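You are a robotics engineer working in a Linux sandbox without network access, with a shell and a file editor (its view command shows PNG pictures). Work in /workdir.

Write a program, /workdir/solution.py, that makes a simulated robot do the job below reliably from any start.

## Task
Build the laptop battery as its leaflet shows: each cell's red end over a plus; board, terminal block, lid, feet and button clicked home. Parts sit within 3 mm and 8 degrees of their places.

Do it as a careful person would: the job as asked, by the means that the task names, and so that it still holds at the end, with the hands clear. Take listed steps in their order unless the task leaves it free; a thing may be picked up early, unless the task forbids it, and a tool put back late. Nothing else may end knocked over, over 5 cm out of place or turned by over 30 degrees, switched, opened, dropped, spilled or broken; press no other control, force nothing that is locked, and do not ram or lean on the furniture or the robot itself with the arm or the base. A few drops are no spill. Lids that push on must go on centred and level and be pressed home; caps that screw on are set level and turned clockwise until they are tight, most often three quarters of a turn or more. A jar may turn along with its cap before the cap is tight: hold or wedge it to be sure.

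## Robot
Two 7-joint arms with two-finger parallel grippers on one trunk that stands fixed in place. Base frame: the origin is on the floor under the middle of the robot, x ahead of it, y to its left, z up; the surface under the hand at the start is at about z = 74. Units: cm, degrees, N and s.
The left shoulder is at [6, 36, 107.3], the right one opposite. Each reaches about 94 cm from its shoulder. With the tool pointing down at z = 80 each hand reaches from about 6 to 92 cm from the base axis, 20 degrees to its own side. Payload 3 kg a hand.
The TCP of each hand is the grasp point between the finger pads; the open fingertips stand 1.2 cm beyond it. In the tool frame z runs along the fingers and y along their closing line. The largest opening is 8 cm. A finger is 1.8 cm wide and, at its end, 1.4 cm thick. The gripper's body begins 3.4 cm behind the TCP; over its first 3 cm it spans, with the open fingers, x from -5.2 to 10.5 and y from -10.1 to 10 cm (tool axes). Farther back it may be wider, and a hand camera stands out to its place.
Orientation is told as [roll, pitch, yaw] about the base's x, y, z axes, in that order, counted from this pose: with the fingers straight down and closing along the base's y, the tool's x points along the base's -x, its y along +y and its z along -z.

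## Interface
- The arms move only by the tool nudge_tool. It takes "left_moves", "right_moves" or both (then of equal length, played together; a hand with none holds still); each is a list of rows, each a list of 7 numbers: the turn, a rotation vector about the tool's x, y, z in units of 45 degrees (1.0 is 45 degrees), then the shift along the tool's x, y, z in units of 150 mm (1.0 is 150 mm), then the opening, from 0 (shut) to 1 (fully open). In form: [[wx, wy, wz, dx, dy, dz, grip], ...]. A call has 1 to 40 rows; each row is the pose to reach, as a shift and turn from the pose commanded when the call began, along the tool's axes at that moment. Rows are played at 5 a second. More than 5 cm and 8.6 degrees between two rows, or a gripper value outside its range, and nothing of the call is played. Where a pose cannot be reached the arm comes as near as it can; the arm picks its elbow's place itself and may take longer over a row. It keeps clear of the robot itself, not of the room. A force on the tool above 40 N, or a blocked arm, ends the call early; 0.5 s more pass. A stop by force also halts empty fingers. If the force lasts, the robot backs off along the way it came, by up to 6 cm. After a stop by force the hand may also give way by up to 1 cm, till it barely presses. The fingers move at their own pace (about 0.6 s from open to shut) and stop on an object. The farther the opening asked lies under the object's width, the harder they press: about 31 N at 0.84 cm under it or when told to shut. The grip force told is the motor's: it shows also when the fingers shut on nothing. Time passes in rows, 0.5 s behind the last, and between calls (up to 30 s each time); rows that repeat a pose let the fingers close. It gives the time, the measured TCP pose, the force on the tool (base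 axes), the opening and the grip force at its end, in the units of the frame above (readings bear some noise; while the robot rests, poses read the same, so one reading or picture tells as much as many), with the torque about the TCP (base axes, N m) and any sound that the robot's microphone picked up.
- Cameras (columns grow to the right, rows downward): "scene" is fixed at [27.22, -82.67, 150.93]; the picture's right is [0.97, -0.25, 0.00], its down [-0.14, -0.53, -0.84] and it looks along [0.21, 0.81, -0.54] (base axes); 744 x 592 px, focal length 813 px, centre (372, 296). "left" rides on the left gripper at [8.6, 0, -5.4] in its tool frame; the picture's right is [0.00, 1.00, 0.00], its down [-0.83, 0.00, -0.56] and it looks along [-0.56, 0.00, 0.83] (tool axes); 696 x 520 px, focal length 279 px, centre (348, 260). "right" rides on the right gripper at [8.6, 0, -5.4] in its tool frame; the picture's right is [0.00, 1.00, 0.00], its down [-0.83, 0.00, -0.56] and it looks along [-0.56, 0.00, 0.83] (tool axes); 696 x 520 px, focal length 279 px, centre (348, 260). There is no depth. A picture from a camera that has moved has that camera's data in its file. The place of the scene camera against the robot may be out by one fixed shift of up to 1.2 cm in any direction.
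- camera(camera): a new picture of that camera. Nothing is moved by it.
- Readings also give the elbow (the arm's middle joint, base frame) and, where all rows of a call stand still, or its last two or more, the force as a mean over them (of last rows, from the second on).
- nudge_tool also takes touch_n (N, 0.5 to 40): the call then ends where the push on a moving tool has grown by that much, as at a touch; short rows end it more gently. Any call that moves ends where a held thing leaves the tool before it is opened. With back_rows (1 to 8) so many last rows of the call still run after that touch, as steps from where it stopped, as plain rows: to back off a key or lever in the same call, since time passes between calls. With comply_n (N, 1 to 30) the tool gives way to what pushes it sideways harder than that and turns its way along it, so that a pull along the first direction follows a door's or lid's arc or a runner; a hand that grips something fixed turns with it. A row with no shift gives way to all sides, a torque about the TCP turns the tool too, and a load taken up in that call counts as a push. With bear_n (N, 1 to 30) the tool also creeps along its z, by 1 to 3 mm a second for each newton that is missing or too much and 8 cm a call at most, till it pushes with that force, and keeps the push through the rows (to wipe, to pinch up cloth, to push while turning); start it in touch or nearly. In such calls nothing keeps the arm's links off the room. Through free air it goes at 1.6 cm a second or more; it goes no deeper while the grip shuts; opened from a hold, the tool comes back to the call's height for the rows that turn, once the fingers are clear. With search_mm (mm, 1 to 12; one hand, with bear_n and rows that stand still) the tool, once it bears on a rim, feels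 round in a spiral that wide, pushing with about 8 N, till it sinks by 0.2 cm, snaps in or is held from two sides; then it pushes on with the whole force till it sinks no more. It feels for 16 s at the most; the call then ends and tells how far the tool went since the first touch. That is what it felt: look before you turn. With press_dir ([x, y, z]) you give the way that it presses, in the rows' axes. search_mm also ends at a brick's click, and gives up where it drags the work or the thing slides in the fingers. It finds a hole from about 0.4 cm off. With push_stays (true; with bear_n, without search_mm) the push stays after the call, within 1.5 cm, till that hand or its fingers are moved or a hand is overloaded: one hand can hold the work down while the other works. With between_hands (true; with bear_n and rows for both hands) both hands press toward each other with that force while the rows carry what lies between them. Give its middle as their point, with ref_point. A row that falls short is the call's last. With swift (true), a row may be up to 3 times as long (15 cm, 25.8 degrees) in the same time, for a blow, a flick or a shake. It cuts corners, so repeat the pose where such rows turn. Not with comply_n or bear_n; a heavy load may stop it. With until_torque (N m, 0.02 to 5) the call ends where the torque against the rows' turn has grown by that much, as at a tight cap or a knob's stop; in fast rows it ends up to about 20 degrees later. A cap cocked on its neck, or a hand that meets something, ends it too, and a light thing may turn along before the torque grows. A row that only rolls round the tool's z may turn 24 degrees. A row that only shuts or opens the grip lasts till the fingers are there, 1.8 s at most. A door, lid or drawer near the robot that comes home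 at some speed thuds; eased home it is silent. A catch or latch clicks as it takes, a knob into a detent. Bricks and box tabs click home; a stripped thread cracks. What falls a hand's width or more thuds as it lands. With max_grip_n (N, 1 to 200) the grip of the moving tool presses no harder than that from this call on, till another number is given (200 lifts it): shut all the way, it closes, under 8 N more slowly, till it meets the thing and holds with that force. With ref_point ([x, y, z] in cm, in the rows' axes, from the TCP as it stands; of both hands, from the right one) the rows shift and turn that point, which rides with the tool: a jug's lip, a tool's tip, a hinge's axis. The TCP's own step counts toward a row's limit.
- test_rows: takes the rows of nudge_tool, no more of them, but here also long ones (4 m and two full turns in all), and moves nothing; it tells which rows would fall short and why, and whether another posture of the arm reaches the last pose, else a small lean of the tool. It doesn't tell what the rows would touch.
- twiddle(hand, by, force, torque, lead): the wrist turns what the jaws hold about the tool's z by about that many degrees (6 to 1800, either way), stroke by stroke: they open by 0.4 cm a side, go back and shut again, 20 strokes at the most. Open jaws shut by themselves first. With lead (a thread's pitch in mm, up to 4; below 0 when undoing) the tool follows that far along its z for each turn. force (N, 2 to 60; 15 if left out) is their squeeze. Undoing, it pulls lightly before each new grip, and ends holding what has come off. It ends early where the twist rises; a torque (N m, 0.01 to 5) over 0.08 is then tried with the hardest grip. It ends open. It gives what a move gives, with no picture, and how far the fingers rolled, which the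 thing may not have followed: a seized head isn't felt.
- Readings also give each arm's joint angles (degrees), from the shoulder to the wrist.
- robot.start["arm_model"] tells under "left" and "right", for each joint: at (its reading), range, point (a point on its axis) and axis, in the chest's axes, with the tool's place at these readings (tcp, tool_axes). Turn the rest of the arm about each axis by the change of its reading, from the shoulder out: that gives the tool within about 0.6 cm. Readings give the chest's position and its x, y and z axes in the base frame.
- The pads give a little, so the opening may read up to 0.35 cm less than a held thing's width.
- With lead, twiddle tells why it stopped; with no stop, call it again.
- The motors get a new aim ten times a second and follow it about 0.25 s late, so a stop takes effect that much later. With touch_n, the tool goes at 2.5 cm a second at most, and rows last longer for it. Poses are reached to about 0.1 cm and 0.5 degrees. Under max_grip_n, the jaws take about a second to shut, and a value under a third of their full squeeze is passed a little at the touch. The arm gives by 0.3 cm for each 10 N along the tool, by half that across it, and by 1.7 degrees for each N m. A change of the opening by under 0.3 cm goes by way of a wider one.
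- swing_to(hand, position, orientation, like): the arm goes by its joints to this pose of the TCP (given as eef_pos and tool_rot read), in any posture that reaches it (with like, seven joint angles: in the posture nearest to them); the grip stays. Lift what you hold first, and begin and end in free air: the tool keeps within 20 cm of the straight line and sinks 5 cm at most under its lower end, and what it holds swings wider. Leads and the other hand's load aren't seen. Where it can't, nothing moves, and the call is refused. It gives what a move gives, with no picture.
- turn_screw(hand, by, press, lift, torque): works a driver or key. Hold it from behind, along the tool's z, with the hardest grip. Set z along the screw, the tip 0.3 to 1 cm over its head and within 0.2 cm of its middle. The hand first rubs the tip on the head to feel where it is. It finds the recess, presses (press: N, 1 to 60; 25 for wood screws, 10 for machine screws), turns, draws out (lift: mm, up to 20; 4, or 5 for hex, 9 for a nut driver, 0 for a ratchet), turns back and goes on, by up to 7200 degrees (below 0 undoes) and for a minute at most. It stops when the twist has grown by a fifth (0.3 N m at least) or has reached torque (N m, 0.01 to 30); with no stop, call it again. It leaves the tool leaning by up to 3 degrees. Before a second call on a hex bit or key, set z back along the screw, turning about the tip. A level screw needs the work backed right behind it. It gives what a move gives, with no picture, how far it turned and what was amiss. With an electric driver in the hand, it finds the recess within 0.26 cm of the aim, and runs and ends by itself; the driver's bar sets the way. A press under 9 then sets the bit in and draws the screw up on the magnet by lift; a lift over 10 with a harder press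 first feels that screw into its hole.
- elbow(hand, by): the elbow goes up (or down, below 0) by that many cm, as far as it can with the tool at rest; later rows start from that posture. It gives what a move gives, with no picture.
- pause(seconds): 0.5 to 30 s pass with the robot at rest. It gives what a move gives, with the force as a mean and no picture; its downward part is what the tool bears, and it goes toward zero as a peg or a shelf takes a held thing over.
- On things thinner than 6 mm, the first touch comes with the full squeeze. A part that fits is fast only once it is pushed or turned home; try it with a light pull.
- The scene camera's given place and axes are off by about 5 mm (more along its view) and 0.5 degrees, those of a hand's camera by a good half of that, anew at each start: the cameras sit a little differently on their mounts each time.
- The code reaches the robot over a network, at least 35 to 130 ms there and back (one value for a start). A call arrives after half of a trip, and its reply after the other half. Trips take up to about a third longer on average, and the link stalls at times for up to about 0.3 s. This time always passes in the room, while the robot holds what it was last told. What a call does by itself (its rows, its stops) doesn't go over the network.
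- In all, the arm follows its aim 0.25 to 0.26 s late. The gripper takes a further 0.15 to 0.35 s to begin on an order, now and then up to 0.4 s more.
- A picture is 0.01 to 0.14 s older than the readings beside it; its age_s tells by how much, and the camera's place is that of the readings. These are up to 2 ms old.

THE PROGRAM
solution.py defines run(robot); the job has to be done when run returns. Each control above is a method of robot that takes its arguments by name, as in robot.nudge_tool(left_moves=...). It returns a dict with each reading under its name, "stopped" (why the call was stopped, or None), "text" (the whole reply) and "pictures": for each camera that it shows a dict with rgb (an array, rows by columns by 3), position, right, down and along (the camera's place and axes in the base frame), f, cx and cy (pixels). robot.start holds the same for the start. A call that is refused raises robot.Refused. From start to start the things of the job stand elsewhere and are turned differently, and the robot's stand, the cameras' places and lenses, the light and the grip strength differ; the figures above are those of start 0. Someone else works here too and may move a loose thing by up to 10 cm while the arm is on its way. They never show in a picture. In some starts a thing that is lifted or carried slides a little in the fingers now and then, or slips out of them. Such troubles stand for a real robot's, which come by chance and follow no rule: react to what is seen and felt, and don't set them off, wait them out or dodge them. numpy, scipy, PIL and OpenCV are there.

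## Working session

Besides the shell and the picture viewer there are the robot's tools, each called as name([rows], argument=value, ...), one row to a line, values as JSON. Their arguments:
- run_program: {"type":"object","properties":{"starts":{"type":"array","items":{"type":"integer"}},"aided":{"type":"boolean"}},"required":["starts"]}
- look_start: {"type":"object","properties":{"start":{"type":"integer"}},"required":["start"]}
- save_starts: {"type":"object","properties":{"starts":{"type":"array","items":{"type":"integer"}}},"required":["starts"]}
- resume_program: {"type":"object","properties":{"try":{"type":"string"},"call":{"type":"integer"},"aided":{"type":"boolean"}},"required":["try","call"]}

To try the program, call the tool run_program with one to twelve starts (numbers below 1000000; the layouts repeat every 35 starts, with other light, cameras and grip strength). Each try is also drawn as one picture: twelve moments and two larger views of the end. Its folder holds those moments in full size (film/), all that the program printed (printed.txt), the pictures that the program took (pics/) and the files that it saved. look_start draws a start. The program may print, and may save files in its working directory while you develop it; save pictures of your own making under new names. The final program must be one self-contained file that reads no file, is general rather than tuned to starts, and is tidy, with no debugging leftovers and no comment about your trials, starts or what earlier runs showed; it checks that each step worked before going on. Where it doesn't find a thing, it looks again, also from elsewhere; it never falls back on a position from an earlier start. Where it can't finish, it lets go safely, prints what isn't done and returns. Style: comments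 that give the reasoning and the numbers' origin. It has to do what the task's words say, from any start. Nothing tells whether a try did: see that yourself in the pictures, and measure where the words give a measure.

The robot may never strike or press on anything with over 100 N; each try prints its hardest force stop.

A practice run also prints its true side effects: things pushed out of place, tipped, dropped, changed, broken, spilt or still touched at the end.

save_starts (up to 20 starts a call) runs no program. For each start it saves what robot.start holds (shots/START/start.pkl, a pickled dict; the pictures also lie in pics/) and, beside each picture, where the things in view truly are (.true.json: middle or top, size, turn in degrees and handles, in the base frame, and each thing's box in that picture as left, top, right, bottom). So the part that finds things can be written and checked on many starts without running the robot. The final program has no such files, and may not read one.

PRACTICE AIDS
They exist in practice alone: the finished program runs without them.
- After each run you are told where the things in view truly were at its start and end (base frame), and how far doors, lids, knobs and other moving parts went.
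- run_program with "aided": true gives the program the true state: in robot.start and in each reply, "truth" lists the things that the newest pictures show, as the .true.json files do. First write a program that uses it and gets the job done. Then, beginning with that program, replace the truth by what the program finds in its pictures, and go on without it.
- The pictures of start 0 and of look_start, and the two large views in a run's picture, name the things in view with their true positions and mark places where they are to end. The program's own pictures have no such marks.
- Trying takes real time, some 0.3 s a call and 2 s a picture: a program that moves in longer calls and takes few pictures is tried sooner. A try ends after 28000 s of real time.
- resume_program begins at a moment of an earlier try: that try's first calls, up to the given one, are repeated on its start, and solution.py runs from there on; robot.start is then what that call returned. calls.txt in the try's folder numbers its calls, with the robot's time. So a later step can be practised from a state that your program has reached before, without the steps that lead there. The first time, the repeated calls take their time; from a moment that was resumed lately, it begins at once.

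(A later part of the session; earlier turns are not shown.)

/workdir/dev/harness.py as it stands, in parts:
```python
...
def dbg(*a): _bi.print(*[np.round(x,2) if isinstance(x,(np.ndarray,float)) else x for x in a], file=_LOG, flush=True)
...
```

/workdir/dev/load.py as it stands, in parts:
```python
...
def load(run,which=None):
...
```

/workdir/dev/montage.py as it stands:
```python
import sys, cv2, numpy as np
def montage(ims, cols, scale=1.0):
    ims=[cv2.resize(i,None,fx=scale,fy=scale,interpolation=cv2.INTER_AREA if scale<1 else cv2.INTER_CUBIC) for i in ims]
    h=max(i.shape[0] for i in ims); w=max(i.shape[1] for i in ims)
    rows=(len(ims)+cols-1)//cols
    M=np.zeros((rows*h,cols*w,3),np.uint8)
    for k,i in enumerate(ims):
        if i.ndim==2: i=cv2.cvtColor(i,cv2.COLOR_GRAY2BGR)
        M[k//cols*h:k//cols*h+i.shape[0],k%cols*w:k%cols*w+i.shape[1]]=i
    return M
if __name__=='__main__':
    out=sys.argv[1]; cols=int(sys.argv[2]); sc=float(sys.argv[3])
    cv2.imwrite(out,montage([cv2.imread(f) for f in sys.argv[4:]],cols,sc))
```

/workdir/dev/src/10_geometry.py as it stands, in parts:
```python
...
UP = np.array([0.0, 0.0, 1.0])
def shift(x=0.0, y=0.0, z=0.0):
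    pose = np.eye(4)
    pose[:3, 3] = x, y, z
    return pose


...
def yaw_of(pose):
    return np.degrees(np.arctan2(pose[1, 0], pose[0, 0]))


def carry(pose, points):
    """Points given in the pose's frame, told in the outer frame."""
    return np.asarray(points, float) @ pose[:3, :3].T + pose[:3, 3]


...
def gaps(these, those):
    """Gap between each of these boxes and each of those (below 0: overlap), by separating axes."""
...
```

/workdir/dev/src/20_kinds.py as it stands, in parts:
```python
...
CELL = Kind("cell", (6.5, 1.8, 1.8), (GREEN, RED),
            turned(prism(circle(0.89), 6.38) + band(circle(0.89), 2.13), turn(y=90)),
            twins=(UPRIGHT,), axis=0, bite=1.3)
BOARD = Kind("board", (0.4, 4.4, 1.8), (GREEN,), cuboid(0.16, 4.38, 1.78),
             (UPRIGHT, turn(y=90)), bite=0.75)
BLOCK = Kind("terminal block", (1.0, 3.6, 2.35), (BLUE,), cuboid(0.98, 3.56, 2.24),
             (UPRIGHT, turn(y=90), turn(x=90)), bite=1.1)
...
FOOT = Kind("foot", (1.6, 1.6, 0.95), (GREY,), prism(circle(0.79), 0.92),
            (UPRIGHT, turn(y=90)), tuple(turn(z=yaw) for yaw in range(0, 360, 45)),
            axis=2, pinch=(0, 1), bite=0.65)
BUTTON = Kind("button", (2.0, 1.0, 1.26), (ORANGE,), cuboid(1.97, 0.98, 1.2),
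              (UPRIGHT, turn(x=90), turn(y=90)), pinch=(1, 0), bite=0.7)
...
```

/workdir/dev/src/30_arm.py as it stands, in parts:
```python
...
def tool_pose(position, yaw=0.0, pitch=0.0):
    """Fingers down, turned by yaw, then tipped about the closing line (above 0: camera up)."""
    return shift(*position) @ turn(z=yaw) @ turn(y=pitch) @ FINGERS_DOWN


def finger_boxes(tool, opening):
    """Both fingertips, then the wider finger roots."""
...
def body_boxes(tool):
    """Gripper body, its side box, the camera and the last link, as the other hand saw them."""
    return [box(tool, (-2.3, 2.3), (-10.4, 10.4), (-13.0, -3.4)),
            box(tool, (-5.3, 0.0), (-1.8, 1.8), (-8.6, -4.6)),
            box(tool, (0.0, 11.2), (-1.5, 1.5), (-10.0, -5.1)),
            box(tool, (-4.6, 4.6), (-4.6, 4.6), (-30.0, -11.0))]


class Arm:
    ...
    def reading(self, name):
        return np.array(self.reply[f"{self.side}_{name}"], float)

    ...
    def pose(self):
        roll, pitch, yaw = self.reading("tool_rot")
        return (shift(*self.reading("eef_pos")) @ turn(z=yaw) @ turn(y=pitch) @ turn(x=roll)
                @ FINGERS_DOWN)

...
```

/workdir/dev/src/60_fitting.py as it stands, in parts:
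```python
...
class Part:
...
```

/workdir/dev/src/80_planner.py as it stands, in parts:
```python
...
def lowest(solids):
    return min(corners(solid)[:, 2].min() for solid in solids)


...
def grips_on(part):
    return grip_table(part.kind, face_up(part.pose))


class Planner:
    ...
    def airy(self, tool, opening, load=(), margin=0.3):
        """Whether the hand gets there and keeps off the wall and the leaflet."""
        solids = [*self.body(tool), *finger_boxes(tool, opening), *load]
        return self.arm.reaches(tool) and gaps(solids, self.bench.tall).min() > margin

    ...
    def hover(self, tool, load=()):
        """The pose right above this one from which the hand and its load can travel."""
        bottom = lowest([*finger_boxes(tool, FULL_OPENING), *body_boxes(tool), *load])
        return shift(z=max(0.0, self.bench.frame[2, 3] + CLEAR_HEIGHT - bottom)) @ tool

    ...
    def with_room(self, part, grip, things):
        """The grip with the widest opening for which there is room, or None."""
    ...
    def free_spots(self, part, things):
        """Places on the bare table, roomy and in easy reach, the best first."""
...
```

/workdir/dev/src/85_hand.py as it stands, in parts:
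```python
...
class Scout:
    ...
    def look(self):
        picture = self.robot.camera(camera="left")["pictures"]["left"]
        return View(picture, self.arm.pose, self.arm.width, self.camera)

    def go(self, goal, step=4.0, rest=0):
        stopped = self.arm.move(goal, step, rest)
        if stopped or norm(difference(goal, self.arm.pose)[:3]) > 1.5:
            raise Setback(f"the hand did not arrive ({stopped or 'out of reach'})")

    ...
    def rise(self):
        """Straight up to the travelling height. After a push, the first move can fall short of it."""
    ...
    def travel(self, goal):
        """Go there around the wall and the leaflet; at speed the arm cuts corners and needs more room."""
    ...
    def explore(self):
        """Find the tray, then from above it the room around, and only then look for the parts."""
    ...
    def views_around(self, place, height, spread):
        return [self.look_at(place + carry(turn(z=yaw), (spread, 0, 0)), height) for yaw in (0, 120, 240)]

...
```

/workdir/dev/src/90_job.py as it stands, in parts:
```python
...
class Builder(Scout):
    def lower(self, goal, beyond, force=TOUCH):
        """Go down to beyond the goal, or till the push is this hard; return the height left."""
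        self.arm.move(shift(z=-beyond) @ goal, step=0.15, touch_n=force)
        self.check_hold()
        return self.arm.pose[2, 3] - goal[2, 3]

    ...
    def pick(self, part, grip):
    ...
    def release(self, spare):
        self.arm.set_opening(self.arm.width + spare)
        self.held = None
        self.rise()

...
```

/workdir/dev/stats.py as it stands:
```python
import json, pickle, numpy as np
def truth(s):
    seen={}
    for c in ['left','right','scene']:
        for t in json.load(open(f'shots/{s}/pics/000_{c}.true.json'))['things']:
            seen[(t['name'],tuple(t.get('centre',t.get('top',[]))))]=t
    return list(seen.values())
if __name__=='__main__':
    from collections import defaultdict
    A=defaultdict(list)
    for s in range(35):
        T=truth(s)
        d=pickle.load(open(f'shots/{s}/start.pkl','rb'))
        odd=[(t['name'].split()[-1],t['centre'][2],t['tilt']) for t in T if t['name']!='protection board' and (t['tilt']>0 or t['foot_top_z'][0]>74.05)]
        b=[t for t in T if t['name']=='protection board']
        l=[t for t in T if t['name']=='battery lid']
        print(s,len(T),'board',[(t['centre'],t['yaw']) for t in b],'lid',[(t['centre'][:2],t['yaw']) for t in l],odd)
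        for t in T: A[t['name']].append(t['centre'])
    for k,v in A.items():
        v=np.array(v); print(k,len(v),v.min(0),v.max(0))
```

```bash
cd /workdir && n=$(grep -A1 -m1 'PLAN contact plate False' runs/013_start25/log.txt | tail -1 | awk '{print $2}'); ./lg 013 25 $((n-1)) 200 140 | grep -v -E 'w (7\.9|8\.0)' | head -75
```

```text
  . 98 t166 {'hand': 'left' 'by': 10} [63.55 14.65 80.61] [0.3 -28.8 -90.0] F [0.6 -0.6 -0.9] w 5.63  {'left hand out of reach approached as
PLAN contact plate False 11.61 [ 54.15  44.39  75.86   0.77   3.8   -0.   -61.74] 1.86
  . 99 t169  [54.03 44.33 80.54] [-3.2 2.6 -61.7] F [0.1 0.3 0.1] w 3.23   
CONFIRM contact plate [ 0.02 -0.09 -0.03 -1.32 -0.22 -0.8 ] 0.63 0.81
  . 101 t170  [54.12 44.28 77.12] [-2.8 1.8 -60.3] F [0.4 0.4 0.0] w 3.23   
  . 102 t173 T4.0 [54.22 44.35 75.84] [-2.8 1.8 -60.3] F [-0.5 0.6 0.2] w 3.23   | plate [ 0.6 -0.1  1.3] tilt 94
  . 103 t174  [54.23 44.36 75.83] [-2.8 1.8 -60.3] F [-0.7 0.4 0.3] w 1.79   | plate [ 0.5 -0.   1.2] tilt 94
  . 104 t176  [54.41 44.4 80.91] [-2.8 1.8 -60.3] F [-0.1 -0.2 0.0] w 1.79   | plate [ 0.6 -0.   1.2] tilt 94
  . 105 t180  [45.56 -5.13 80.31] [0.1 9.9 -62.1] F [-0.3 -0.1 -0.1] w 1.79   | plate [0.6 0.  1.2] tilt 91
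HELD contact plate [ 0.41 -0.04  1.35] [ 0.04  0.03 -0.06 -0.17  1.45  0.43] 0.6 wide [ 0.18  0.01 -0.26 -0.05  4.01  0.03] 0.62
  . 107 t181  [46.38 -4.91 76.55] [-0.3 11.5 -61.9] F [0.2 0.2 0.2] w 1.79   | plate [0.6 0.  1.2] tilt 91
  . 108 t184 T4.0 [46.23 -5.02 75.4] [0.2 11.7 -61.8] F [-0.9 -0.2 1.5] w 1.79 TOUCH| plate [0.6 0.  1.1] tilt 91
  . 109 t186  [46.23 -5.03 75.4] [0.2 11.7 -62.3] F [0.5 0.4 -0.4] w 2.99   | plate [0.5 0.  1.3] tilt 90
  . 110 t187  [46.27 -5.04 80.39] [0.2 11.7 -62.3] F [0.5 0.8 0.8] w 2.99   
  . 111 t189  [52.38 -10.69 82.18] [0.2 11.7 -62.3] F [0.6 -0.2 -0.5] w 2.99   
  . 113 t190  [47.65 -8.34 82.15] [-0.1 12.1 -62.3] F [-0.2 -0.3 -1.0] w 2.99   
  . 115 t192  [47.68 -13.55 82.08] [-0.1 12.2 -62.3] F [0.2 -0.1 -0.8] w 2.99   
SETDOWN [-0.07  0.14  0.    0.96 -0.05 -0.01] 0.62
PLAN contact plate False 14.0 [ 45.41  -4.52  75.58  13.94 -26.62   0.    27.66] 5.2
  . 117 t197  [45.38 -4.72 80.51] [0.0 -30.0 28.0] F [-0.9 -0.2 -0.4] w 6.59   
CONFIRM contact plate [ 0.   -0.02  0.08 -0.08  2.76  0.21] 0.74 0.95
  . 119 t199  [45.51 -4.43 76.78] [0.5 -27.1 27.6] F [0.3 -0.4 -0.2] w 6.59   
  . 120 t200  [45.5 -4.45 76.88] [0.4 -27.1 27.6] F [1.7 0.2 -0.6] w 6.59   
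  . 121 t201  [45.55 -4.46 76.99] [0.0 -27.4 27.3] F [-0.2 -0.5 -0.3] w 6.59   
  . 122 t203 T4.0 [45.51 -4.41 75.58] [0.0 -27.4 27.8] F [0.1 0.2 0.6] w 6.59   | plate [ 0.3 -0.1  1.4] tilt 90
  . 123 t205  [45.51 -4.42 75.59] [0.0 -27.4 27.8] F [0.0 -0.4 -0.2] w 5.07   | plate [ 0.3 -0.   1.3] tilt 90
  . 124 t206  [45.56 -4.45 80.56] [0.0 -27.4 27.8] F [-0.6 1.1 -0.3] w 5.07   | plate [ 0.3 -0.   1.3] tilt 90
  . 125 t211  [45.03 -4.9 80.58] [38.0 26.9 -92.1] F [-0.5 1.0 0.2] w 5.07   | plate [ 0.3 -0.   1.3] tilt 137
  . 126 t213  [44.69 -4.95 80.59] [-0.3 51.9 -152.4] F [-0.6 -0.6 -0.6] w 5.07   | plate [ 0.2 -0.   1.3] tilt 169
HELD contact plate [ 0.26 -0.01  1.32] [-0.05  0.01  0.08 -0.03  2.11  0.02] 0.77 wide [ 0.09  0.01 -0.1  -0.01 -8.74  0.  ] 0.9
  . 128 t215  [44.74 -5.11 76.44] [-0.3 53.7 -153.1] F [0.8 -0.2 -0.3] w 5.07   | plate [ 0.3 -0.1  1.3] tilt 171
  . 129 t217 T4.0 [44.72 -5.03 75.52] [-0.2 53.7 -152.5] F [0.4 0.4 1.0] w 5.07 TOUCH| plate [0.3 0.  1.3] tilt 171
  . 130 t219  [44.73 -5.02 75.52] [0.0 54.1 -152.3] F [0.1 -0.3 0.1] w 6.31   
  . 131 t220  [44.69 -5.09 80.6] [0.0 54.1 -152.3] F [-0.7 0.3 1.0] w 6.31   
  . 132 t222  [42.21 -7.77 82.92] [-0.1 12.2 -152.6] F [0.8 0.9 -0.1] w 6.31   
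  . 134 t224  [37.82 -5.25 82.78] [-0.1 12.2 -152.6] F [-0.8 -0.3 0.3] w 6.31   
  . 136 t226  [37.86 -10.42 83.0] [0.3 12.0 -152.4] F [-0.4 0.6 -1.3] w 6.31   
SETDOWN [ 0.38 -0.07  0.04 -0.    0.06  0.13] 0.4
PLAN contact plate True 0.42 [ 46.09  -4.22  76.23   0.03  -0.05   0.   -62.43] 0.48
  . 138 t230  [46.17 -4.3 80.26] [-0.2 0.1 -62.6] F [-0.1 -0.2 -0.5] w 1.87   
CONFIRM contact plate [-0.    0.01  0.   -0.04  0.11 -0.24] 0.41 0.98
  . 140 t231  [46.11 -4.15 77.53] [0.1 -0.3 -62.1] F [-0.3 0.0 -0.5] w 1.87   
  . 141 t232  [46.04 -4.22 77.55] [0.6 -0.1 -62.1] F [0.0 -0.2 -0.4] w 1.87   
  . 142 t234 T4.0 [46.09 -4.21 76.22] [0.1 0.0 -62.1] F [-0.3 0.0 -0.4] w 1.87   | plate [-0.1  0.8  2. ] tilt 90
  . 143 t236  [46.09 -4.21 76.22] [0.1 0.0 -62.1] F [0.2 -0.3 -0.3] w 0.0   | plate [-0.1  0.8  2. ] tilt 90
PRINT contact plate: the contact plate is not in the fingers
  . 144 t237  [46.09 -4.21 76.22] [0.1 0.0 -62.1] F [-0.3 0.3 -0.4] w 1.0   | plate [-0.1  0.8  2. ] tilt 90
  . 145 t239  [46.14 -4.18 80.23] [0.1 0.0 -62.1] F [-0.8 -0.3 -0.4] w 1.0   
PLAN contact plate False 14.0 [ 46.36  -4.16  75.57  13.92 -26.54   0.    27.66] 5.2
  . 152 t250  [46.41 -4.22 80.46] [0.2 -29.8 27.6] F [0.9 -0.1 0.7] w 6.58   
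CONFIRM contact plate [ 0.   -0.02  0.06 -0.26  2.37  0.1 ] 0.71 0.93
  . 154 t252  [46.5 -4.0 76.86] [0.2 -27.8 27.7] F [-0.3 -0.3 0.9] w 6.58   
  . 155 t253  [46.51 -4.12 76.85] [0.2 -27.8 27.7] F [-0.4 -0.3 0.1] w 6.58   
  . 156 t255 T4.0 [46.53 -4.15 75.53] [0.2 -27.8 27.7] F [1.1 -0.1 0.7] w 6.58   | plate [0.3 0.1 1.3] tilt 90
  . 157 t257  [46.5 -4.2 75.53] [0.0 -27.6 28.1] F [-0.4 -0.1 -0.2] w 5.12   | plate [ 0.4 -0.   1.2] tilt 91
  . 158 t258  [46.44 -4.17 80.46] [0.0 -27.6 28.0] F [-0.2 -0.6 0.0] w 5.12   | plate [0.3 0.  1.3] tilt 91
  . 159 t262  [45.24 -4.76 80.65] [37.8 26.7 -92.2] F [0.5 0.7 -1.5] w 5.12   | plate [ 0.3 -0.   1.2] tilt 44
  . 160 t265  [44.78 -5.08 80.55] [0.3 52.1 -152.2] F [1.1 0.5 1.2] w 5.12   | plate [ 0.4 -0.   1.2] tilt 11
HELD contact plate [0.13 0.01 1.35] [ 0.06 -0.01  0.01 -0.05  2.18  0.13] 0.74 wide [ 0.04  0.   -0.06 -0.24 -8.62  0.15] 0.8
  . 162 t266  [44.77 -4.9 76.46] [0.0 54.0 -152.7] F [1.2 -0.1 0.0] w 5.12   | plate [0.3 0.  1.2] tilt 9
  . 163 t269 T4.0 [44.71 -4.94 75.44] [-0.1 54.5 -152.1] F [-0.1 0.4 0.4] w 5.12 TOUCH| plate [ 0.3 -0.   1.2] tilt 9
  . 164 t270  [44.7 -4.95 75.47] [-0.7 54.3 -152.7] F [-0.3 0.4 0.1] w 6.29   | plate [ 0.2 -0.1  2.4] tilt 90
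  . 165 t272  [44.8 -4.89 80.58] [-0.6 54.2 -152.6] F [-0.3 -0.4 0.4] w 6.3   
  . 166 t274  [42.4 -7.8 82.7] [0.0 11.9 -152.3] F [0.0 -0.7 0.1] w 6.3   
  . 168 t276  [37.91 -5.13 82.67] [0.0 11.9 -152.3] F [-0.1 0.0 -0.1] w 6.3   
  . 170 t278  [37.82 -10.32 82.64] [-0.1 11.9 -152.3] F [0.1 -0.2 0.1] w 6.3   
SETDOWN [ 0.15 -0.12 -0.17 -0.    0.08 -0.27] 0.4
PLAN contact plate True 0.42 [ 45.83  -4.22  76.25   0.03  -0.07   0.   -61.63] 0.48
  . 172 t281  [45.86 -4.26 80.26] [-0.1 0.0 -61.6] F [0.2 0.1 0.4] w 1.91   
CONFIRM contact plate [ 0.02  0.05  0.   -0.01  0.01 -0.18] 0.38 0.98
  . 174 t283  [45.79 -4.33 77.69] [-0.1 0.0 -61.6] F [-0.3 0.5 -0.3] w 1.91   
  . 175 t284  [45.8 -4.31 77.59] [-0.1 0.0 -61.6] F [0.3 0.5 -0.5] w 1.91   
  . 176 t285  [45.93 -4.29 77.59] [-0.1 0.0 -61.6] F [0.6 -0.1 0.4] w 1.91   
  . 177 t287 T4.0 [45.9 -4.21 76.33] [0.4 -0.1 -61.6] F [0.7 0.0 0.3] w 1.91   | plate [-0.   0.7  2.1] tilt 90
  . 178 t289  [45.9 -4.21 76.33] [0.4 -0.1 -61.6] F [0.2 0.4 0.8] w 0.0   | plate [-0.   0.7  2.1] tilt 90
```

```bash
cd /workdir && for s in 2 7 11; do awk '/PLAN lid/{f=1} /PLAN foot/{f=0} f' runs/013_start$s/log.txt | grep -E '^(PLAN|CONFIRM|HELD|LOWERED|SEARCHED|PRINT)|truth battery lid' | cut -c1-165 | sed 's/ wide.*//; s/uvz.*yaw/yaw/'; echo; done; grep -E 'truth.*(cell|plate).*76\.[1-9]\]' runs/013_start3/log.txt | cut -c1-130 | tail -8; grep SEATED runs/013_start3/log.txt
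```

```text
PLAN lid True 2.26 [69.91 20.66 76.59  0.   -0.14  0.    1.02] 2.62
CONFIRM lid [ 0.01 -0.    0.01 -0.06 -0.    0.08] 0.84 0.93
HELD lid [ 0.08 -0.01  1.82] [-0.08  0.01  0.05 -0.18 -0.34 -0.14] 0.44
LOWERED lid 0.89 []
SEARCHED 0.79 []
PRINT lid: the lid does not go in
PLAN lid True 0.25 [ 58.64  13.4   78.36   1.91  -0.01   0.   -90.01] 5.8
CONFIRM lid [ 0.07  0.07 -0.05  0.35 -0.04 -0.43] 0.4 0.93
HELD lid [0.   0.   0.97] [ 0.02 -0.   -0.08 -0.01  0.54  0.4 ] 0.5
LOWERED lid 0.72 []
SEARCHED 0.72 []
PRINT lid: the lid does not go in
PLAN lid True 0.0 [ 58.65  11.14  78.14   1.12  -0.41   0.   -89.89] 5.8
     truth battery lid [58.7 11.2 77.5] yaw -90.0 tilt 1 tool [-0.01  0.04  2.77] held 
CONFIRM lid [-0.01  0.01  0.05 -0.42 -0.01 -0.02] 0.91 0.91
     truth battery lid [58.7 15.4 79.8] yaw -90.0 tilt 1 tool [-0.07 -0.01  0.7 ] held [-0.01  0.    0.91]
HELD lid [-0.02  0.01  0.9 ] [ 0.01 -0.    0.    0.37  0.05  0.19] 0.88
LOWERED lid 0.15 []
     truth battery lid [58.8 15.4 76.9] yaw -90.0 tilt 0 tool [-0.03  0.08  3.25] held 

PLAN lid True 2.25 [  75.05   16.04   76.57    0.02   -0.06    0.   -172.93] 2.62
CONFIRM lid [-0.    0.    0.01  0.06  0.02 -0.09] 0.87 0.94
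HELD lid [0.1  0.02 1.8 ] [-0.05 -0.01  0.06  0.21 -0.45 -0.09] 0.48
LOWERED lid 0.94 []
SEARCHED 0.83 []
PRINT lid: the lid does not go in
PLAN lid True 0.25 [ 63.64  13.96  78.25   0.99   0.47  -0.   -89.83] 5.8
CONFIRM lid [-0.03  0.01 -0.01  0.28  0.97  0.25] 0.44 0.95
HELD lid [0.07 0.01 0.83] [-0.03 -0.01 -0.01 -0.08  0.71 -0.14] 0.49
LOWERED lid 0.85 []
SEARCHED 0.75 []
PRINT lid: the lid does not go in
PLAN lid True 0.0 [ 63.69  10.27  78.15   1.17  -0.25   0.   -90.26] 5.8
     truth battery lid [63.7 10.3 77.5] yaw -90.0 tilt 1 tool [-0.05 -0.06  2.81] held 
CONFIRM lid [ 0.01  0.01 -0.   -0.14  0.   -0.04] 0.91 0.92
     truth battery lid [63.6 15.5 79.9] yaw -90.0 tilt 0 tool [ 0.06 -0.03  0.56] held [0.05 0.   0.86]
HELD lid [ 0.04 -0.    0.86] [ 0.01 -0.    0.01 -0.22  0.05 -0.09] 0.9
LOWERED lid 0.15 []
     truth battery lid [63.8 15.5 76.9] yaw -90.0 tilt 0 tool [-0.18 -0.01  3.19] held 

PLAN lid True 2.31 [ 84.44  22.61  75.61 -17.97  -1.51   0.   -85.45] 5.8
CONFIRM lid [-0.03 -0.05 -0.01  0.    1.22  1.83] 0.18 0.77
     truth battery lid [86.9 14.3 74.9] yaw -85.0 tilt 0 tool [-1.17  1.5  12.72] held 
PLAN lid True 3.6 [  86.66   20.51   76.77    1.48  -18.      0.   -175.35] 2.62
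CONFIRM lid [-0.   -0.02  0.02  0.15  0.06 -0.04] 0.84 0.87
HELD lid [-0.76  0.01  1.99] [-0.05 -0.02  0.   -0.03  0.13 -0.19] 0.44
LOWERED lid 0.93 []
SEARCHED 0.77 []
PRINT lid: the lid does not go in
PLAN lid True 0.25 [ 73.76  19.28  78.23   1.15  -0.57   0.   -91.  ] 5.8
CONFIRM lid [-0.18  0.01  0.01 -0.96  0.84 -0.08] 0.39 0.85
HELD lid [0.09 0.02 0.81] [-0.02 -0.03 -0.01 -0.22  0.53  0.44] 0.39
LOWERED lid 0.88 []
SEARCHED 0.71 []
PRINT lid: the lid does not go in
PLAN lid True 0.01 [ 73.3   14.9   78.25   1.38  -5.21   0.   -89.58] 5.8
     truth battery lid [73.4 14.9 77.7] yaw -90.0 tilt 5 tool [-0.39 -0.21  3.1 ] held 
CONFIRM lid [ 0.03 -0.   -0.02 -0.18 -0.06  0.01] 0.87 0.8
     truth battery lid [73.7 20.5 80. ] yaw -90.0 tilt 0 tool [-0.03  0.04  0.56] held [0.01 0.   0.87]
HELD lid [-0.01  0.01  0.84] [ 0.01 -0.01  0.03  0.27  0.04 -0.12] 0.79
LOWERED lid 0.16 []
     truth battery lid [73.8 20.5 76.9] yaw -90.0 tilt 0 tool [-0.09  0.16  3.24] held 

SEATED contact plate [ 0.03 -0.25  0.16 -0.1  -0.53  0.37] 0.64 0.97 []
SEATED contact plate [ 0.03  0.19  0.18 -0.63 -0.07  1.04] 0.68 0.98 []
SEATED contact plate [-0.01  0.12  0.14  1.31  0.08  0.05] 0.74 0.97 []
SEATED contact plate [ 0.04 -0.21  0.16 -0.72 -0.31  0.05] 0.71 0.95 []
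SEATED cell [-0.05  0.02  0.16  0.    1.16 -0.48] 0.78 0.86 []
SEATED cell [-0.22 -0.07  0.36  0.    1.62  0.81] 0.67 0.87 []
SEATED cell [-0.15 -0.01  0.21  0.    1.53 -0.01] 0.81 0.86 []
SEATED cell [-0.25 -0.06  0.31  0.    2.07  0.16] 0.75 0.85 []
SEATED cell [-0.07 -0.06  0.2  -0.    1.19 -0.32] 0.75 0.84 []
SEATED cell [-0.05  0.06  0.2   0.    1.49 -0.25] 0.8 0.86 []
SEATED board [-0.04 -0.    0.01 -0.43 -0.64  0.39] 0.81 0.58 ['snap']
SEATED terminal block [-0.05 -0.05  0.07 -0.14  0.54  0.2 ] 0.67 0.88 ['snap']
SEATED lid [ 0.02  0.08  0.19 -0.1  -0.04 -0.54] 0.86 0.81 ['snap']
SEATED foot [ 0.01 -0.04  0.08 -0.2   0.14 -0.  ] 0.74 0.77 ['snap']
SEATED foot [ 0.04  0.07  0.03  0.17 -0.06 -0.  ] 0.73 0.83 ['snap']
SEATED button [ 0.01 -0.01  0.18 -0.42 -0.5  -0.12] 0.83 0.9 ['snap']
```

```bash
cd /workdir && grep -E '^(PLAN|PRINT|SETDOWN)' runs/013_start17/log.txt | cut -c1-130; grep -E '^(PLAN cell|PRINT cell|SETDOWN|LOWERED cell)' runs/013_start9/log.txt | cut -c1-130; grep -A6 'OUT\|left the tool' runs/013_start17/log.txt | grep pic; grep -A6 'left the tool' runs/013_start9/log.txt | grep pic; cat > dev/pics.py <<'EOF'
exec(open('dev/load.py').read())
ims=[]
for a in sys.argv[1:]:
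    r,s,ks=a.split(':'); tray,V=load(f'runs/{r}_start{s}',[int(k) for k in ks.split(',')])
    ims+=[(255*(v.raw/255.)**0.75).astype(np.uint8) for v in V]
cv2.imwrite('out/a.png',montage(ims,2))
EOF
```

```text
PLAN contact plate True 0.18 [46.13 13.01 76.21  0.01 -0.    0.   32.97] 0.48
PRINT contact plate: the hand did not arrive (stopped in row 11 (left hand): the held thing left the tool; the commanded pose is n
PLAN contact plate True 0.34 [ 39.5   12.49  76.24   0.02  -0.04   0.   -60.82] 0.48
PLAN contact plate True 0.39 [35.36 17.52 76.22  0.    0.04 -0.   69.58] 0.48
PLAN contact plate False 11.61 [ 51.55  55.22  75.92  -1.63  -3.69   0.   123.43] 1.86
SETDOWN [-0.02  0.01 -0.   -0.26  0.01 -0.01] 0.61
PLAN contact plate False 12.33 [ 50.5   30.58  77.42   0.27   7.29  -0.   -21.34] 1.86
SETDOWN [ 0.01  0.16  0.08  0.3  -0.01  0.01] 0.63
PLAN contact plate False 10.0 [48.54  9.7  75.33  0.01  0.   -0.   68.41] 5.2
SETDOWN [ 0.06 -0.02 -0.09  0.69 -0.01 -0.01] 0.62
PLAN contact plate False 10.0 [48.64  9.48 75.31  0.01 -0.01  0.   67.91] 5.2
SETDOWN [ 0.03 -0.02 -0.09  0.07 -0.02  0.01] 0.56
PLAN contact plate False 10.0 [48.65  9.5  75.32  0.02 -0.    0.   67.73] 5.2
SETDOWN [-0.01  0.02 -0.08  0.31 -0.02  0.01] 0.64
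PLAN cell True 0.25 [65.49 44.86 76.14  0.06 -0.17  0.   20.12] 1.8
PRINT cell: the hand did not arrive (stopped in row 12 (left hand): the held thing left the tool; the commanded pose is now the me
PLAN cell True 0.5 [42.38 25.9  75.75  0.03 -0.02  0.   65.86] 1.8
LOWERED cell -0.02 []
PLAN cell True 0.5 [ 48.68  42.52  75.76   0.     0.01  -0.   -25.89] 1.8
LOWERED cell -0.01 []
PLAN cell True 0.6 [ 73.32  34.59  75.75  -0.01  -0.03   0.   -18.61] 1.8
LOWERED cell -0.07 []
PLAN cell True 1.51 [ 85.79  45.07  75.78  -5.31  -8.48   0.   -32.08] 1.8
LOWERED cell -0.01 []
PLAN cell False 11.67 [ 61.69  38.99  75.55  -0.     0.01   0.   -87.34] 6.5
PRINT cell: the hand did not rise (stopped in row 5 (left hand): the held thing left the tool; the commanded pose is now the measu
PLAN cell False 10.0 [ 62.    37.42  75.56   0.    -0.     0.   -83.55] 6.5
SETDOWN [-0.03  0.36  0.03  0.    0.   -0.05] 0.79
PLAN cell True 0.48 [  47.29   40.73   75.78    0.     -0.      0.   -173.67] 1.8
LOWERED cell -0.01 []
PLAN cell False 12.5 [49.1  53.88 75.67 29.27 -6.56  0.   77.35] 6.5
SETDOWN [ 0.    0.03 -0.01 -0.   -0.02  0.24] 0.77
PLAN cell True 0.38 [ 47.16  41.14  75.75  -0.    -0.02   0.   -12.45] 1.8
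LOWERED cell -0.01 []
  . 52 pic 21
  . 54 pic 22
  . 123 pic 33
  . 125 pic 34
  . 213 pic 49
  . 215 pic 50
```

```bash
cd /workdir && python dev/pics.py 013:17:21,22 013:9:33,34; grep -h -E 'truth.*(plate|cell)' runs/013_start17/log.txt | grep -v 'tilt [012] ' | cut -c1-110 | head -8
```

```text
     truth battery cell [35.1 60.5 75.2] uvz [-24.97 -13.57   1.19] yaw 6.0 tilt 6 tool [-1.47 -1.5  15.59] he
     truth contact plate [51.9 54.8 74.6] uvz [-19.24   3.22   0.59] yaw 90.0 tilt 94 tool [-1.76  1.83 12.1 ]
     truth battery cell [35.1 60.5 75.2] uvz [-24.97 -13.57   1.19] yaw 6.0 tilt 6 tool [-1.63 -1.78 15.78] he
     truth contact plate [51.9 54.8 74.6] uvz [-19.24   3.22   0.59] yaw 90.0 tilt 94 tool [0.16 0.23 6.02] he
     truth contact plate [60.6 12.7 79.2] uvz [22.87 11.87  5.19] yaw 63.0 tilt 93 tool [0.44 0.02 1.32] held 
     truth contact plate [49.3 30.9 76.1] uvz [4.65 0.59 2.09] yaw 0.0 tilt 91 tool [ 0.78 -0.04  4.54] held 
     truth contact plate [48.5  9.7 79.2] uvz [25.85 -0.24  5.19] yaw 43.0 tilt 92 tool [ 1.31 -0.01  1.5 ] he
     truth contact plate [48.5  9.7 74.2] uvz [25.85 -0.24  0.19] yaw 68.0 tilt 90 tool [ 0.01 -0.02  5.94] he
```

View /workdir/out/a.png

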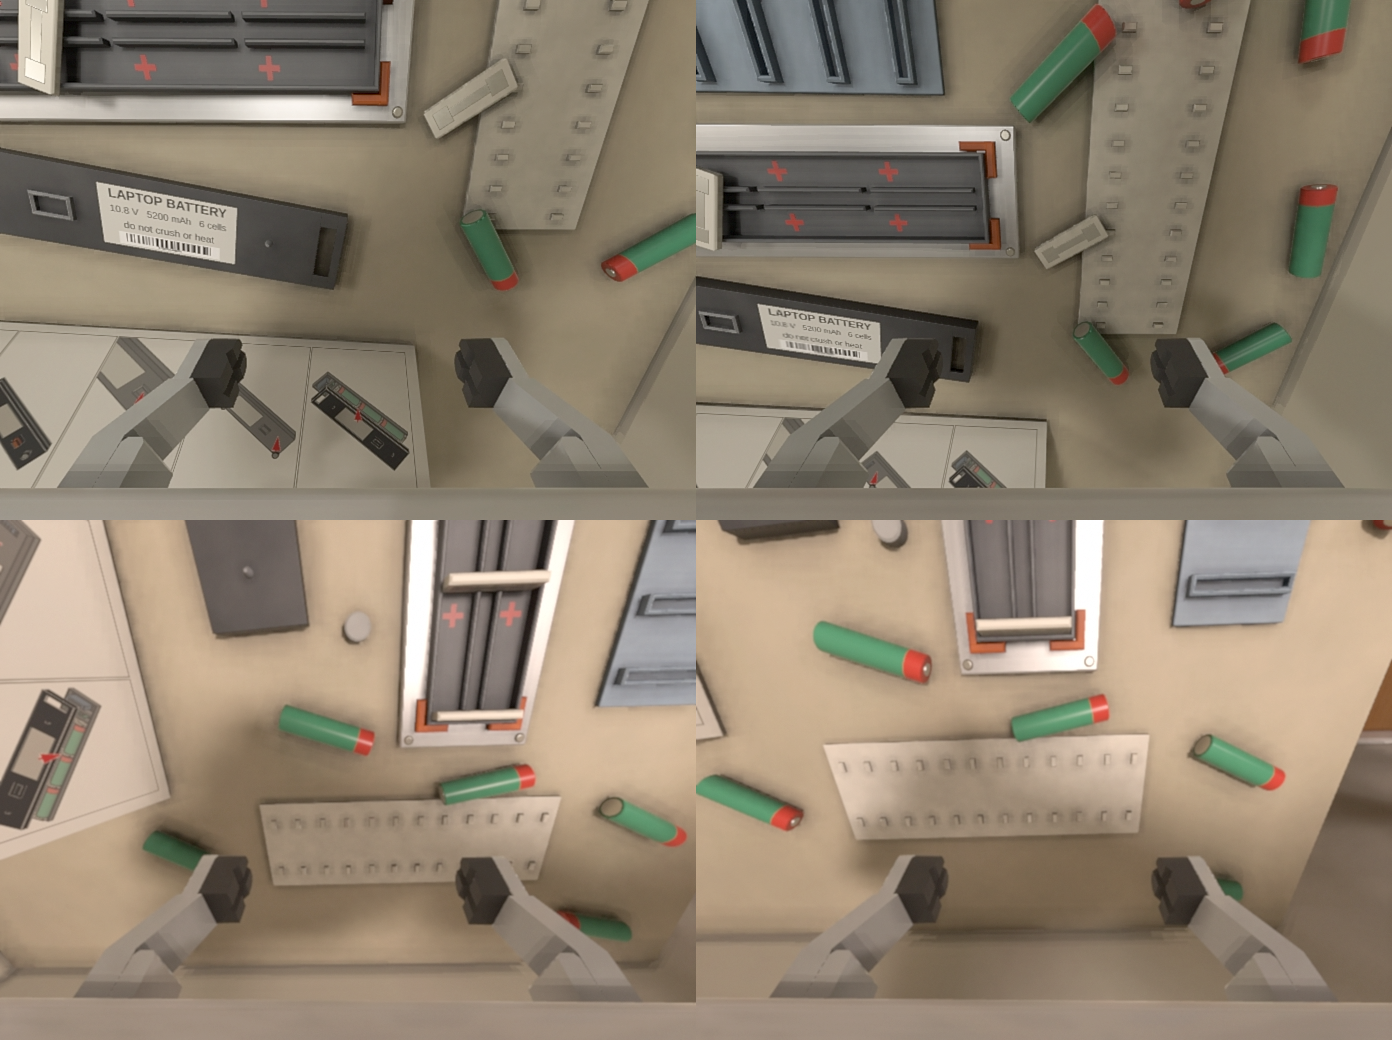

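```bash
cd /workdir && cat > dev/x_topple.py <<'EOF'
def run(robot):
    b = Builder(robot); b.explore(); bench, arm, P = b.bench, b.arm, b.planner
    F = bench.frame; y0 = yaw_of(F) + 90
    dummy = Part(CELL, shift(*carry(F, (24, -14, 0))))
    spots = P.free_spots(dummy, bench.things())
    dbg('SPOTS', carry(inv(F), np.array(spots)))
    def free_yaw(spot, pitch):
        return max((y for y in range(-180, 180, 20) if P.airy(tool_pose(spot + 2 * UP, y, pitch), 0)),
                   key=lambda y: gaps(body_boxes(tool_pose(spot + 2 * UP, y, pitch)), bench.things()).min())
    arm.opening = 0
    if abs(F[0, 3] - 63.7) < 1:
      for pitches in ((0, 50, 56, 60, 64, 70), (-30, -34, -38)):
        yaw = free_yaw(spots[0], pitches[-1])
        for pitch in pitches:
            b.travel(tool_pose(spots[0] + 9 * UP, yaw, pitch))
            b.go(tool_pose(spots[0] + 4.5 * UP, yaw, pitch), 1.5)
            b.lower(tool_pose(spots[0] + 1 * UP, yaw, pitch), 0, 3)
            dbg('LIMIT', pitch, arm.reading('tool_rot'), arm.pose[2, 3] - 74, 'model', lowest(body_boxes(arm.pose)) - 74, lowest(finger_boxes(arm.pose, 0)) - 74)
            b.rise()
    todo = [p for k in (BLOCK, BUTTON, FOOT, BOARD) for p in bench.loose if p.kind is k]
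    for i, part in enumerate(todo):
        things = bench.things(but=[part])
        grips = [g for g in grips_on(part) if g.tool[2, 2] > -0.7 and g.cost < 5.3]
        grip = next(filter(None, (P.with_room(part, g, things) for g in grips)), None) or next(filter(None, (P.with_room(part, g, things) for g in grips_on(part))))
        arm.opening = grip.opening
        b.travel(P.hover(part.pose @ grip.tool)); b.look(); b.pick(part, grip)
        spot = P.free_spots(dummy, bench.things())[0]
        yaw = free_yaw(spot, -30)
        pitch, h = (-30, 2.2) if i != 3 else (-75, 11)
        b.travel(tool_pose(spot + 14 * UP, yaw, -30))
        b.go(tool_pose(spot + 14 * UP, yaw, pitch), 1.5)
        b.go(tool_pose(spot + h * UP, yaw, pitch), 1.5, rest=2)
        b.release(1.5); arm.opening = 8
        bench.loose.append(Part(part.kind, shift(*spot)))
        dbg('TOPPLED', part.kind.name)
        b.views_around(spot, 13, 6)
EOF
./mk dev/x_topple.py
```

```text
(no output)
```

run_program(starts=[0,2,11], aided=true)

```text
start 0: the program ran to its end; ended at 294 s after 184 calls; force stops 0; side effects: none; picture: runs/014_start0/film.png
truly, at the start (base frame, cm): battery cell middle [47.9, 43.6, 74.9], turned 77.0 degrees; battery cell middle [79.1, 46.6, 74.9], turned -14.0 degrees; battery cell middle [67.1, 38.0, 74.9], turned -34.0 degrees; battery cell middle [43.3, 34.8, 74.9], turned 123.0 degrees; battery cell middle [84.0, 53.7, 74.9], turned -155.0 degrees; battery cell middle [69.2, 47.3, 75.3], turned -73.0 degrees; contact plate middle [55.9, 37.1, 74.9], turned -46.0 degrees; contact plate middle [75.4, 37.3, 74.9], turned -103.0 degrees; contact plate middle [43.4, 24.0, 74.9], turned 152.0 degrees; contact plate middle [54.3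, 8.5, 74.9], turned -115.0 degrees; protection board middle [51.2, 15.5, 75.4], turned -90.0 degrees; terminal block middle [46.6, 4.9, 75.2], turned -151.0 degrees; battery lid middle [76.7, 17.4, 74.9], turned -89.0 degrees; battery foot middle [70.4, 21.7, 74.5], turned -115.0 degrees; battery foot middle [53.2, -5.2, 74.5], turned 62.0 degrees; release button middle [58.1, 1.8, 74.6], turned -174.0 degrees
truly, at the end (base frame, cm): battery cell middle [47.9, 43.6, 74.9], turned 77.0 degrees; battery cell middle [79.1, 46.6, 74.9], turned -14.0 degrees; battery cell middle [67.1, 38.0, 74.9], turned -34.0 degrees; battery cell middle [43.3, 34.8, 74.9], turned 123.0 degrees; battery cell middle [84.0, 53.7, 74.9], turned -155.0 degrees; battery cell middle [69.2, 47.3, 75.3], turned -73.0 degrees; contact plate middle [55.9, 37.1, 74.9], turned -46.0 degrees; contact plate middle [75.4, 37.3, 74.9], turned -103.0 degrees; protection board middle [46.0, -10.0, 74.2], turned -87.0 degrees; battery lid middle [76.7, 17.4, 74.9], turned -89.0 degrees; battery foot middle [53.1, -7.2, 74.5], turned 47.0 degrees; release button middle [63.0, -2.1, 75.0], turned 40.0 degrees; computer board middle [52.2, -23.0, 74.8], turned -92.0 degrees; small drive middle [48.5, -37.7, 74.5], turned -86.0 degrees; top plate middle [69.2, -26.0, 74.6], turned -88.0 degrees; computer base middle [63.2, -46.5, 77.7], turned -90.0 degrees

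start 2: the program crashed; ended at 126 s after 86 calls; force stops 0; side effects: none; picture: runs/014_start2/film.png
truly, at the start (base frame, cm): battery cell middle [63.1, 43.9, 75.3], turned 175.0 degrees; battery cell middle [39.9, 5.3, 74.9], turned -105.0 degrees; battery cell middle [78.9, 46.1, 74.9], turned -68.0 degrees; battery cell middle [65.5, 20.4, 74.9], turned -90.0 degrees; battery cell middle [72.5, 38.1, 74.9], turned 84.0 degrees; battery cell middle [54.5, 48.1, 74.9], turned 154.0 degrees; contact plate middle [38.8, 34.3, 74.9], turned -62.0 degrees; contact plate middle [39.6, -3.2, 74.9], turned 84.0 degrees; contact plate middle [46.9, 4.3, 74.9], turned -131.0 degrees; contact plate middle [47.4, -2.5, 74.9], turned -66.0 degrees; protection board middle [47.1, 14.0, 75.4], turned -87.0 degrees; terminal block middle [55.8, -14.9, 75.2], turned -82.0 degrees; battery lid middle [70.0, 14.5, 74.9], turned -89.0 degrees; battery foot middle [38.8, 18.5, 74.5], turned 152.0 degrees; battery foot middle [66.0, -10.7, 74.5], turned 82.0 degrees; release button middle [73.7, -5.8, 74.6], turned -60.0 degrees
truly, at the end (base frame, cm): battery cell middle [63.1, 43.9, 75.3], turned 175.0 degrees; battery cell middle [39.9, 5.3, 74.9], turned -105.0 degrees; battery cell middle [78.9, 46.1, 74.9], turned -68.0 degrees; battery cell middle [65.5, 20.4, 74.9], turned -90.0 degrees; battery cell middle [72.5, 38.1, 74.9], turned 84.0 degrees; contact plate middle [39.6, -3.2, 74.9], turned 84.0 degrees; contact plate middle [46.9, 4.3, 74.9], turned -131.0 degrees; contact plate middle [47.4, -2.5, 74.9], turned -66.0 degrees; protection board middle [47.1, 14.0, 75.4], turned -87.0 degrees; terminal block middle [45.3, -12.0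, 74.5], turned 40.0 degrees; battery lid middle [70.0, 14.5, 74.9], turned -89.0 degrees; battery foot middle [38.8, 18.5, 74.5], turned 152.0 degrees; battery foot middle [66.0, -10.7, 74.5], turned 82.0 degrees; release button middle [52.9, -9.6, 74.5], turned -70.0 degrees; slotted stand middle [46.7, 22.0, 74.6], turned -87.0 degrees; battery shell middle [58.7, 15.5, 75.4], turned -90.0 degrees
Traceback (most recent call last):
  File "solution.py", line 1771, in run
    try: _run(SPY)
         ~~~~^^^^^
  File "solution.py", line 1709, in run
    b.travel(P.hover(part.pose @ grip.tool)); b.look(); b.pick(part, grip)
                                                        ~~~~~~^^^^^^^^^^^^
  File "solution.py", line 1533, in pick
    self.go(above, step=1.5, rest=1)
    ~~~~~~~^^^^^^^^^^^^^^^^^^^^^^^^^
  File "solution.py", line 1372, in go
    raise Setback(f"the hand did not arrive ({stopped or 'out of reach'})")
<run_path>.Setback: the hand did not arrive (stopped in row 4 (left hand): the arm was blocked; the commanded pose is now the measured one)

start 11: the program ran to its end; ended at 223 s after 147 calls; force stops 0; side effects: none; picture: runs/014_start11/film.png
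truly, at the start (base frame, cm): battery cell middle [56.3, 51.7, 74.9], turned 155.0 degrees; battery cell middle [55.9, 38.6, 74.9], turned 141.0 degrees; battery cell middle [77.7, 54.8, 74.9], turned 83.0 degrees; battery cell middle [82.2, 37.0, 74.9], turned -170.0 degrees; battery cell middle [88.8, 55.4, 74.9], turned -42.0 degrees; battery cell middle [66.2, 55.2, 74.9], turned -64.0 degrees; contact plate middle [67.9, 37.8, 74.9], turned -75.0 degrees; contact plate middle [55.7, 5.3, 74.9], turned -7.0 degrees; contact plate middle [63.5, 1.8, 74.9], turned 14.0 degrees; contact plate middle [71.8, -1.8, 74.9], turned -69.0 degrees; protection board middle [63.0, 15.6, 75.4], turned -88.0 degrees; terminal block middle [54.2, -1.3, 75.2], turned -4.0 degrees; battery lid middle [84.7, 18.9, 74.9], turned -85.0 degrees; battery foot middle [78.3, -1.5, 74.5], turned -96.0 degrees; battery foot middle [76.8, -5.6, 74.5], turned -169.0 degrees; release button middle [66.6, -2.8, 74.6], turned -95.0 degrees
truly, at the end (base frame, cm): battery cell middle [56.3, 51.7, 74.9], turned 155.0 degrees; battery cell middle [55.9, 38.6, 74.9], turned 141.0 degrees; battery cell middle [77.7, 54.8, 74.9], turned 83.0 degrees; battery cell middle [82.2, 37.0, 74.9], turned -170.0 degrees; battery cell middle [88.8, 55.4, 74.9], turned -42.0 degrees; battery cell middle [66.2, 55.2, 74.9], turned -64.0 degrees; contact plate middle [67.9, 37.8, 74.9], turned -75.0 degrees; contact plate middle [54.7, 5.4, 74.2], turned 173.0 degrees; contact plate middle [63.5, 1.8, 74.9], turned 14.0 degrees; contact plate middle [71.8, -1.8, 74.9], turned -69.0 degrees; protection board middle [60.7, 6.6, 74.2], turned -60.0 degrees; terminal block middle [57.6, -6.5, 74.5], turned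 120.0 degrees; battery lid middle [84.7, 18.9, 74.9], turned -85.0 degrees; battery foot middle [64.0, 7.8, 74.8], turned 172.0 degrees; release button middle [64.9, -9.5, 74.6], turned -60.0 degrees; computer board middle [62.2, -23.0, 74.8], turned -92.0 degrees
```

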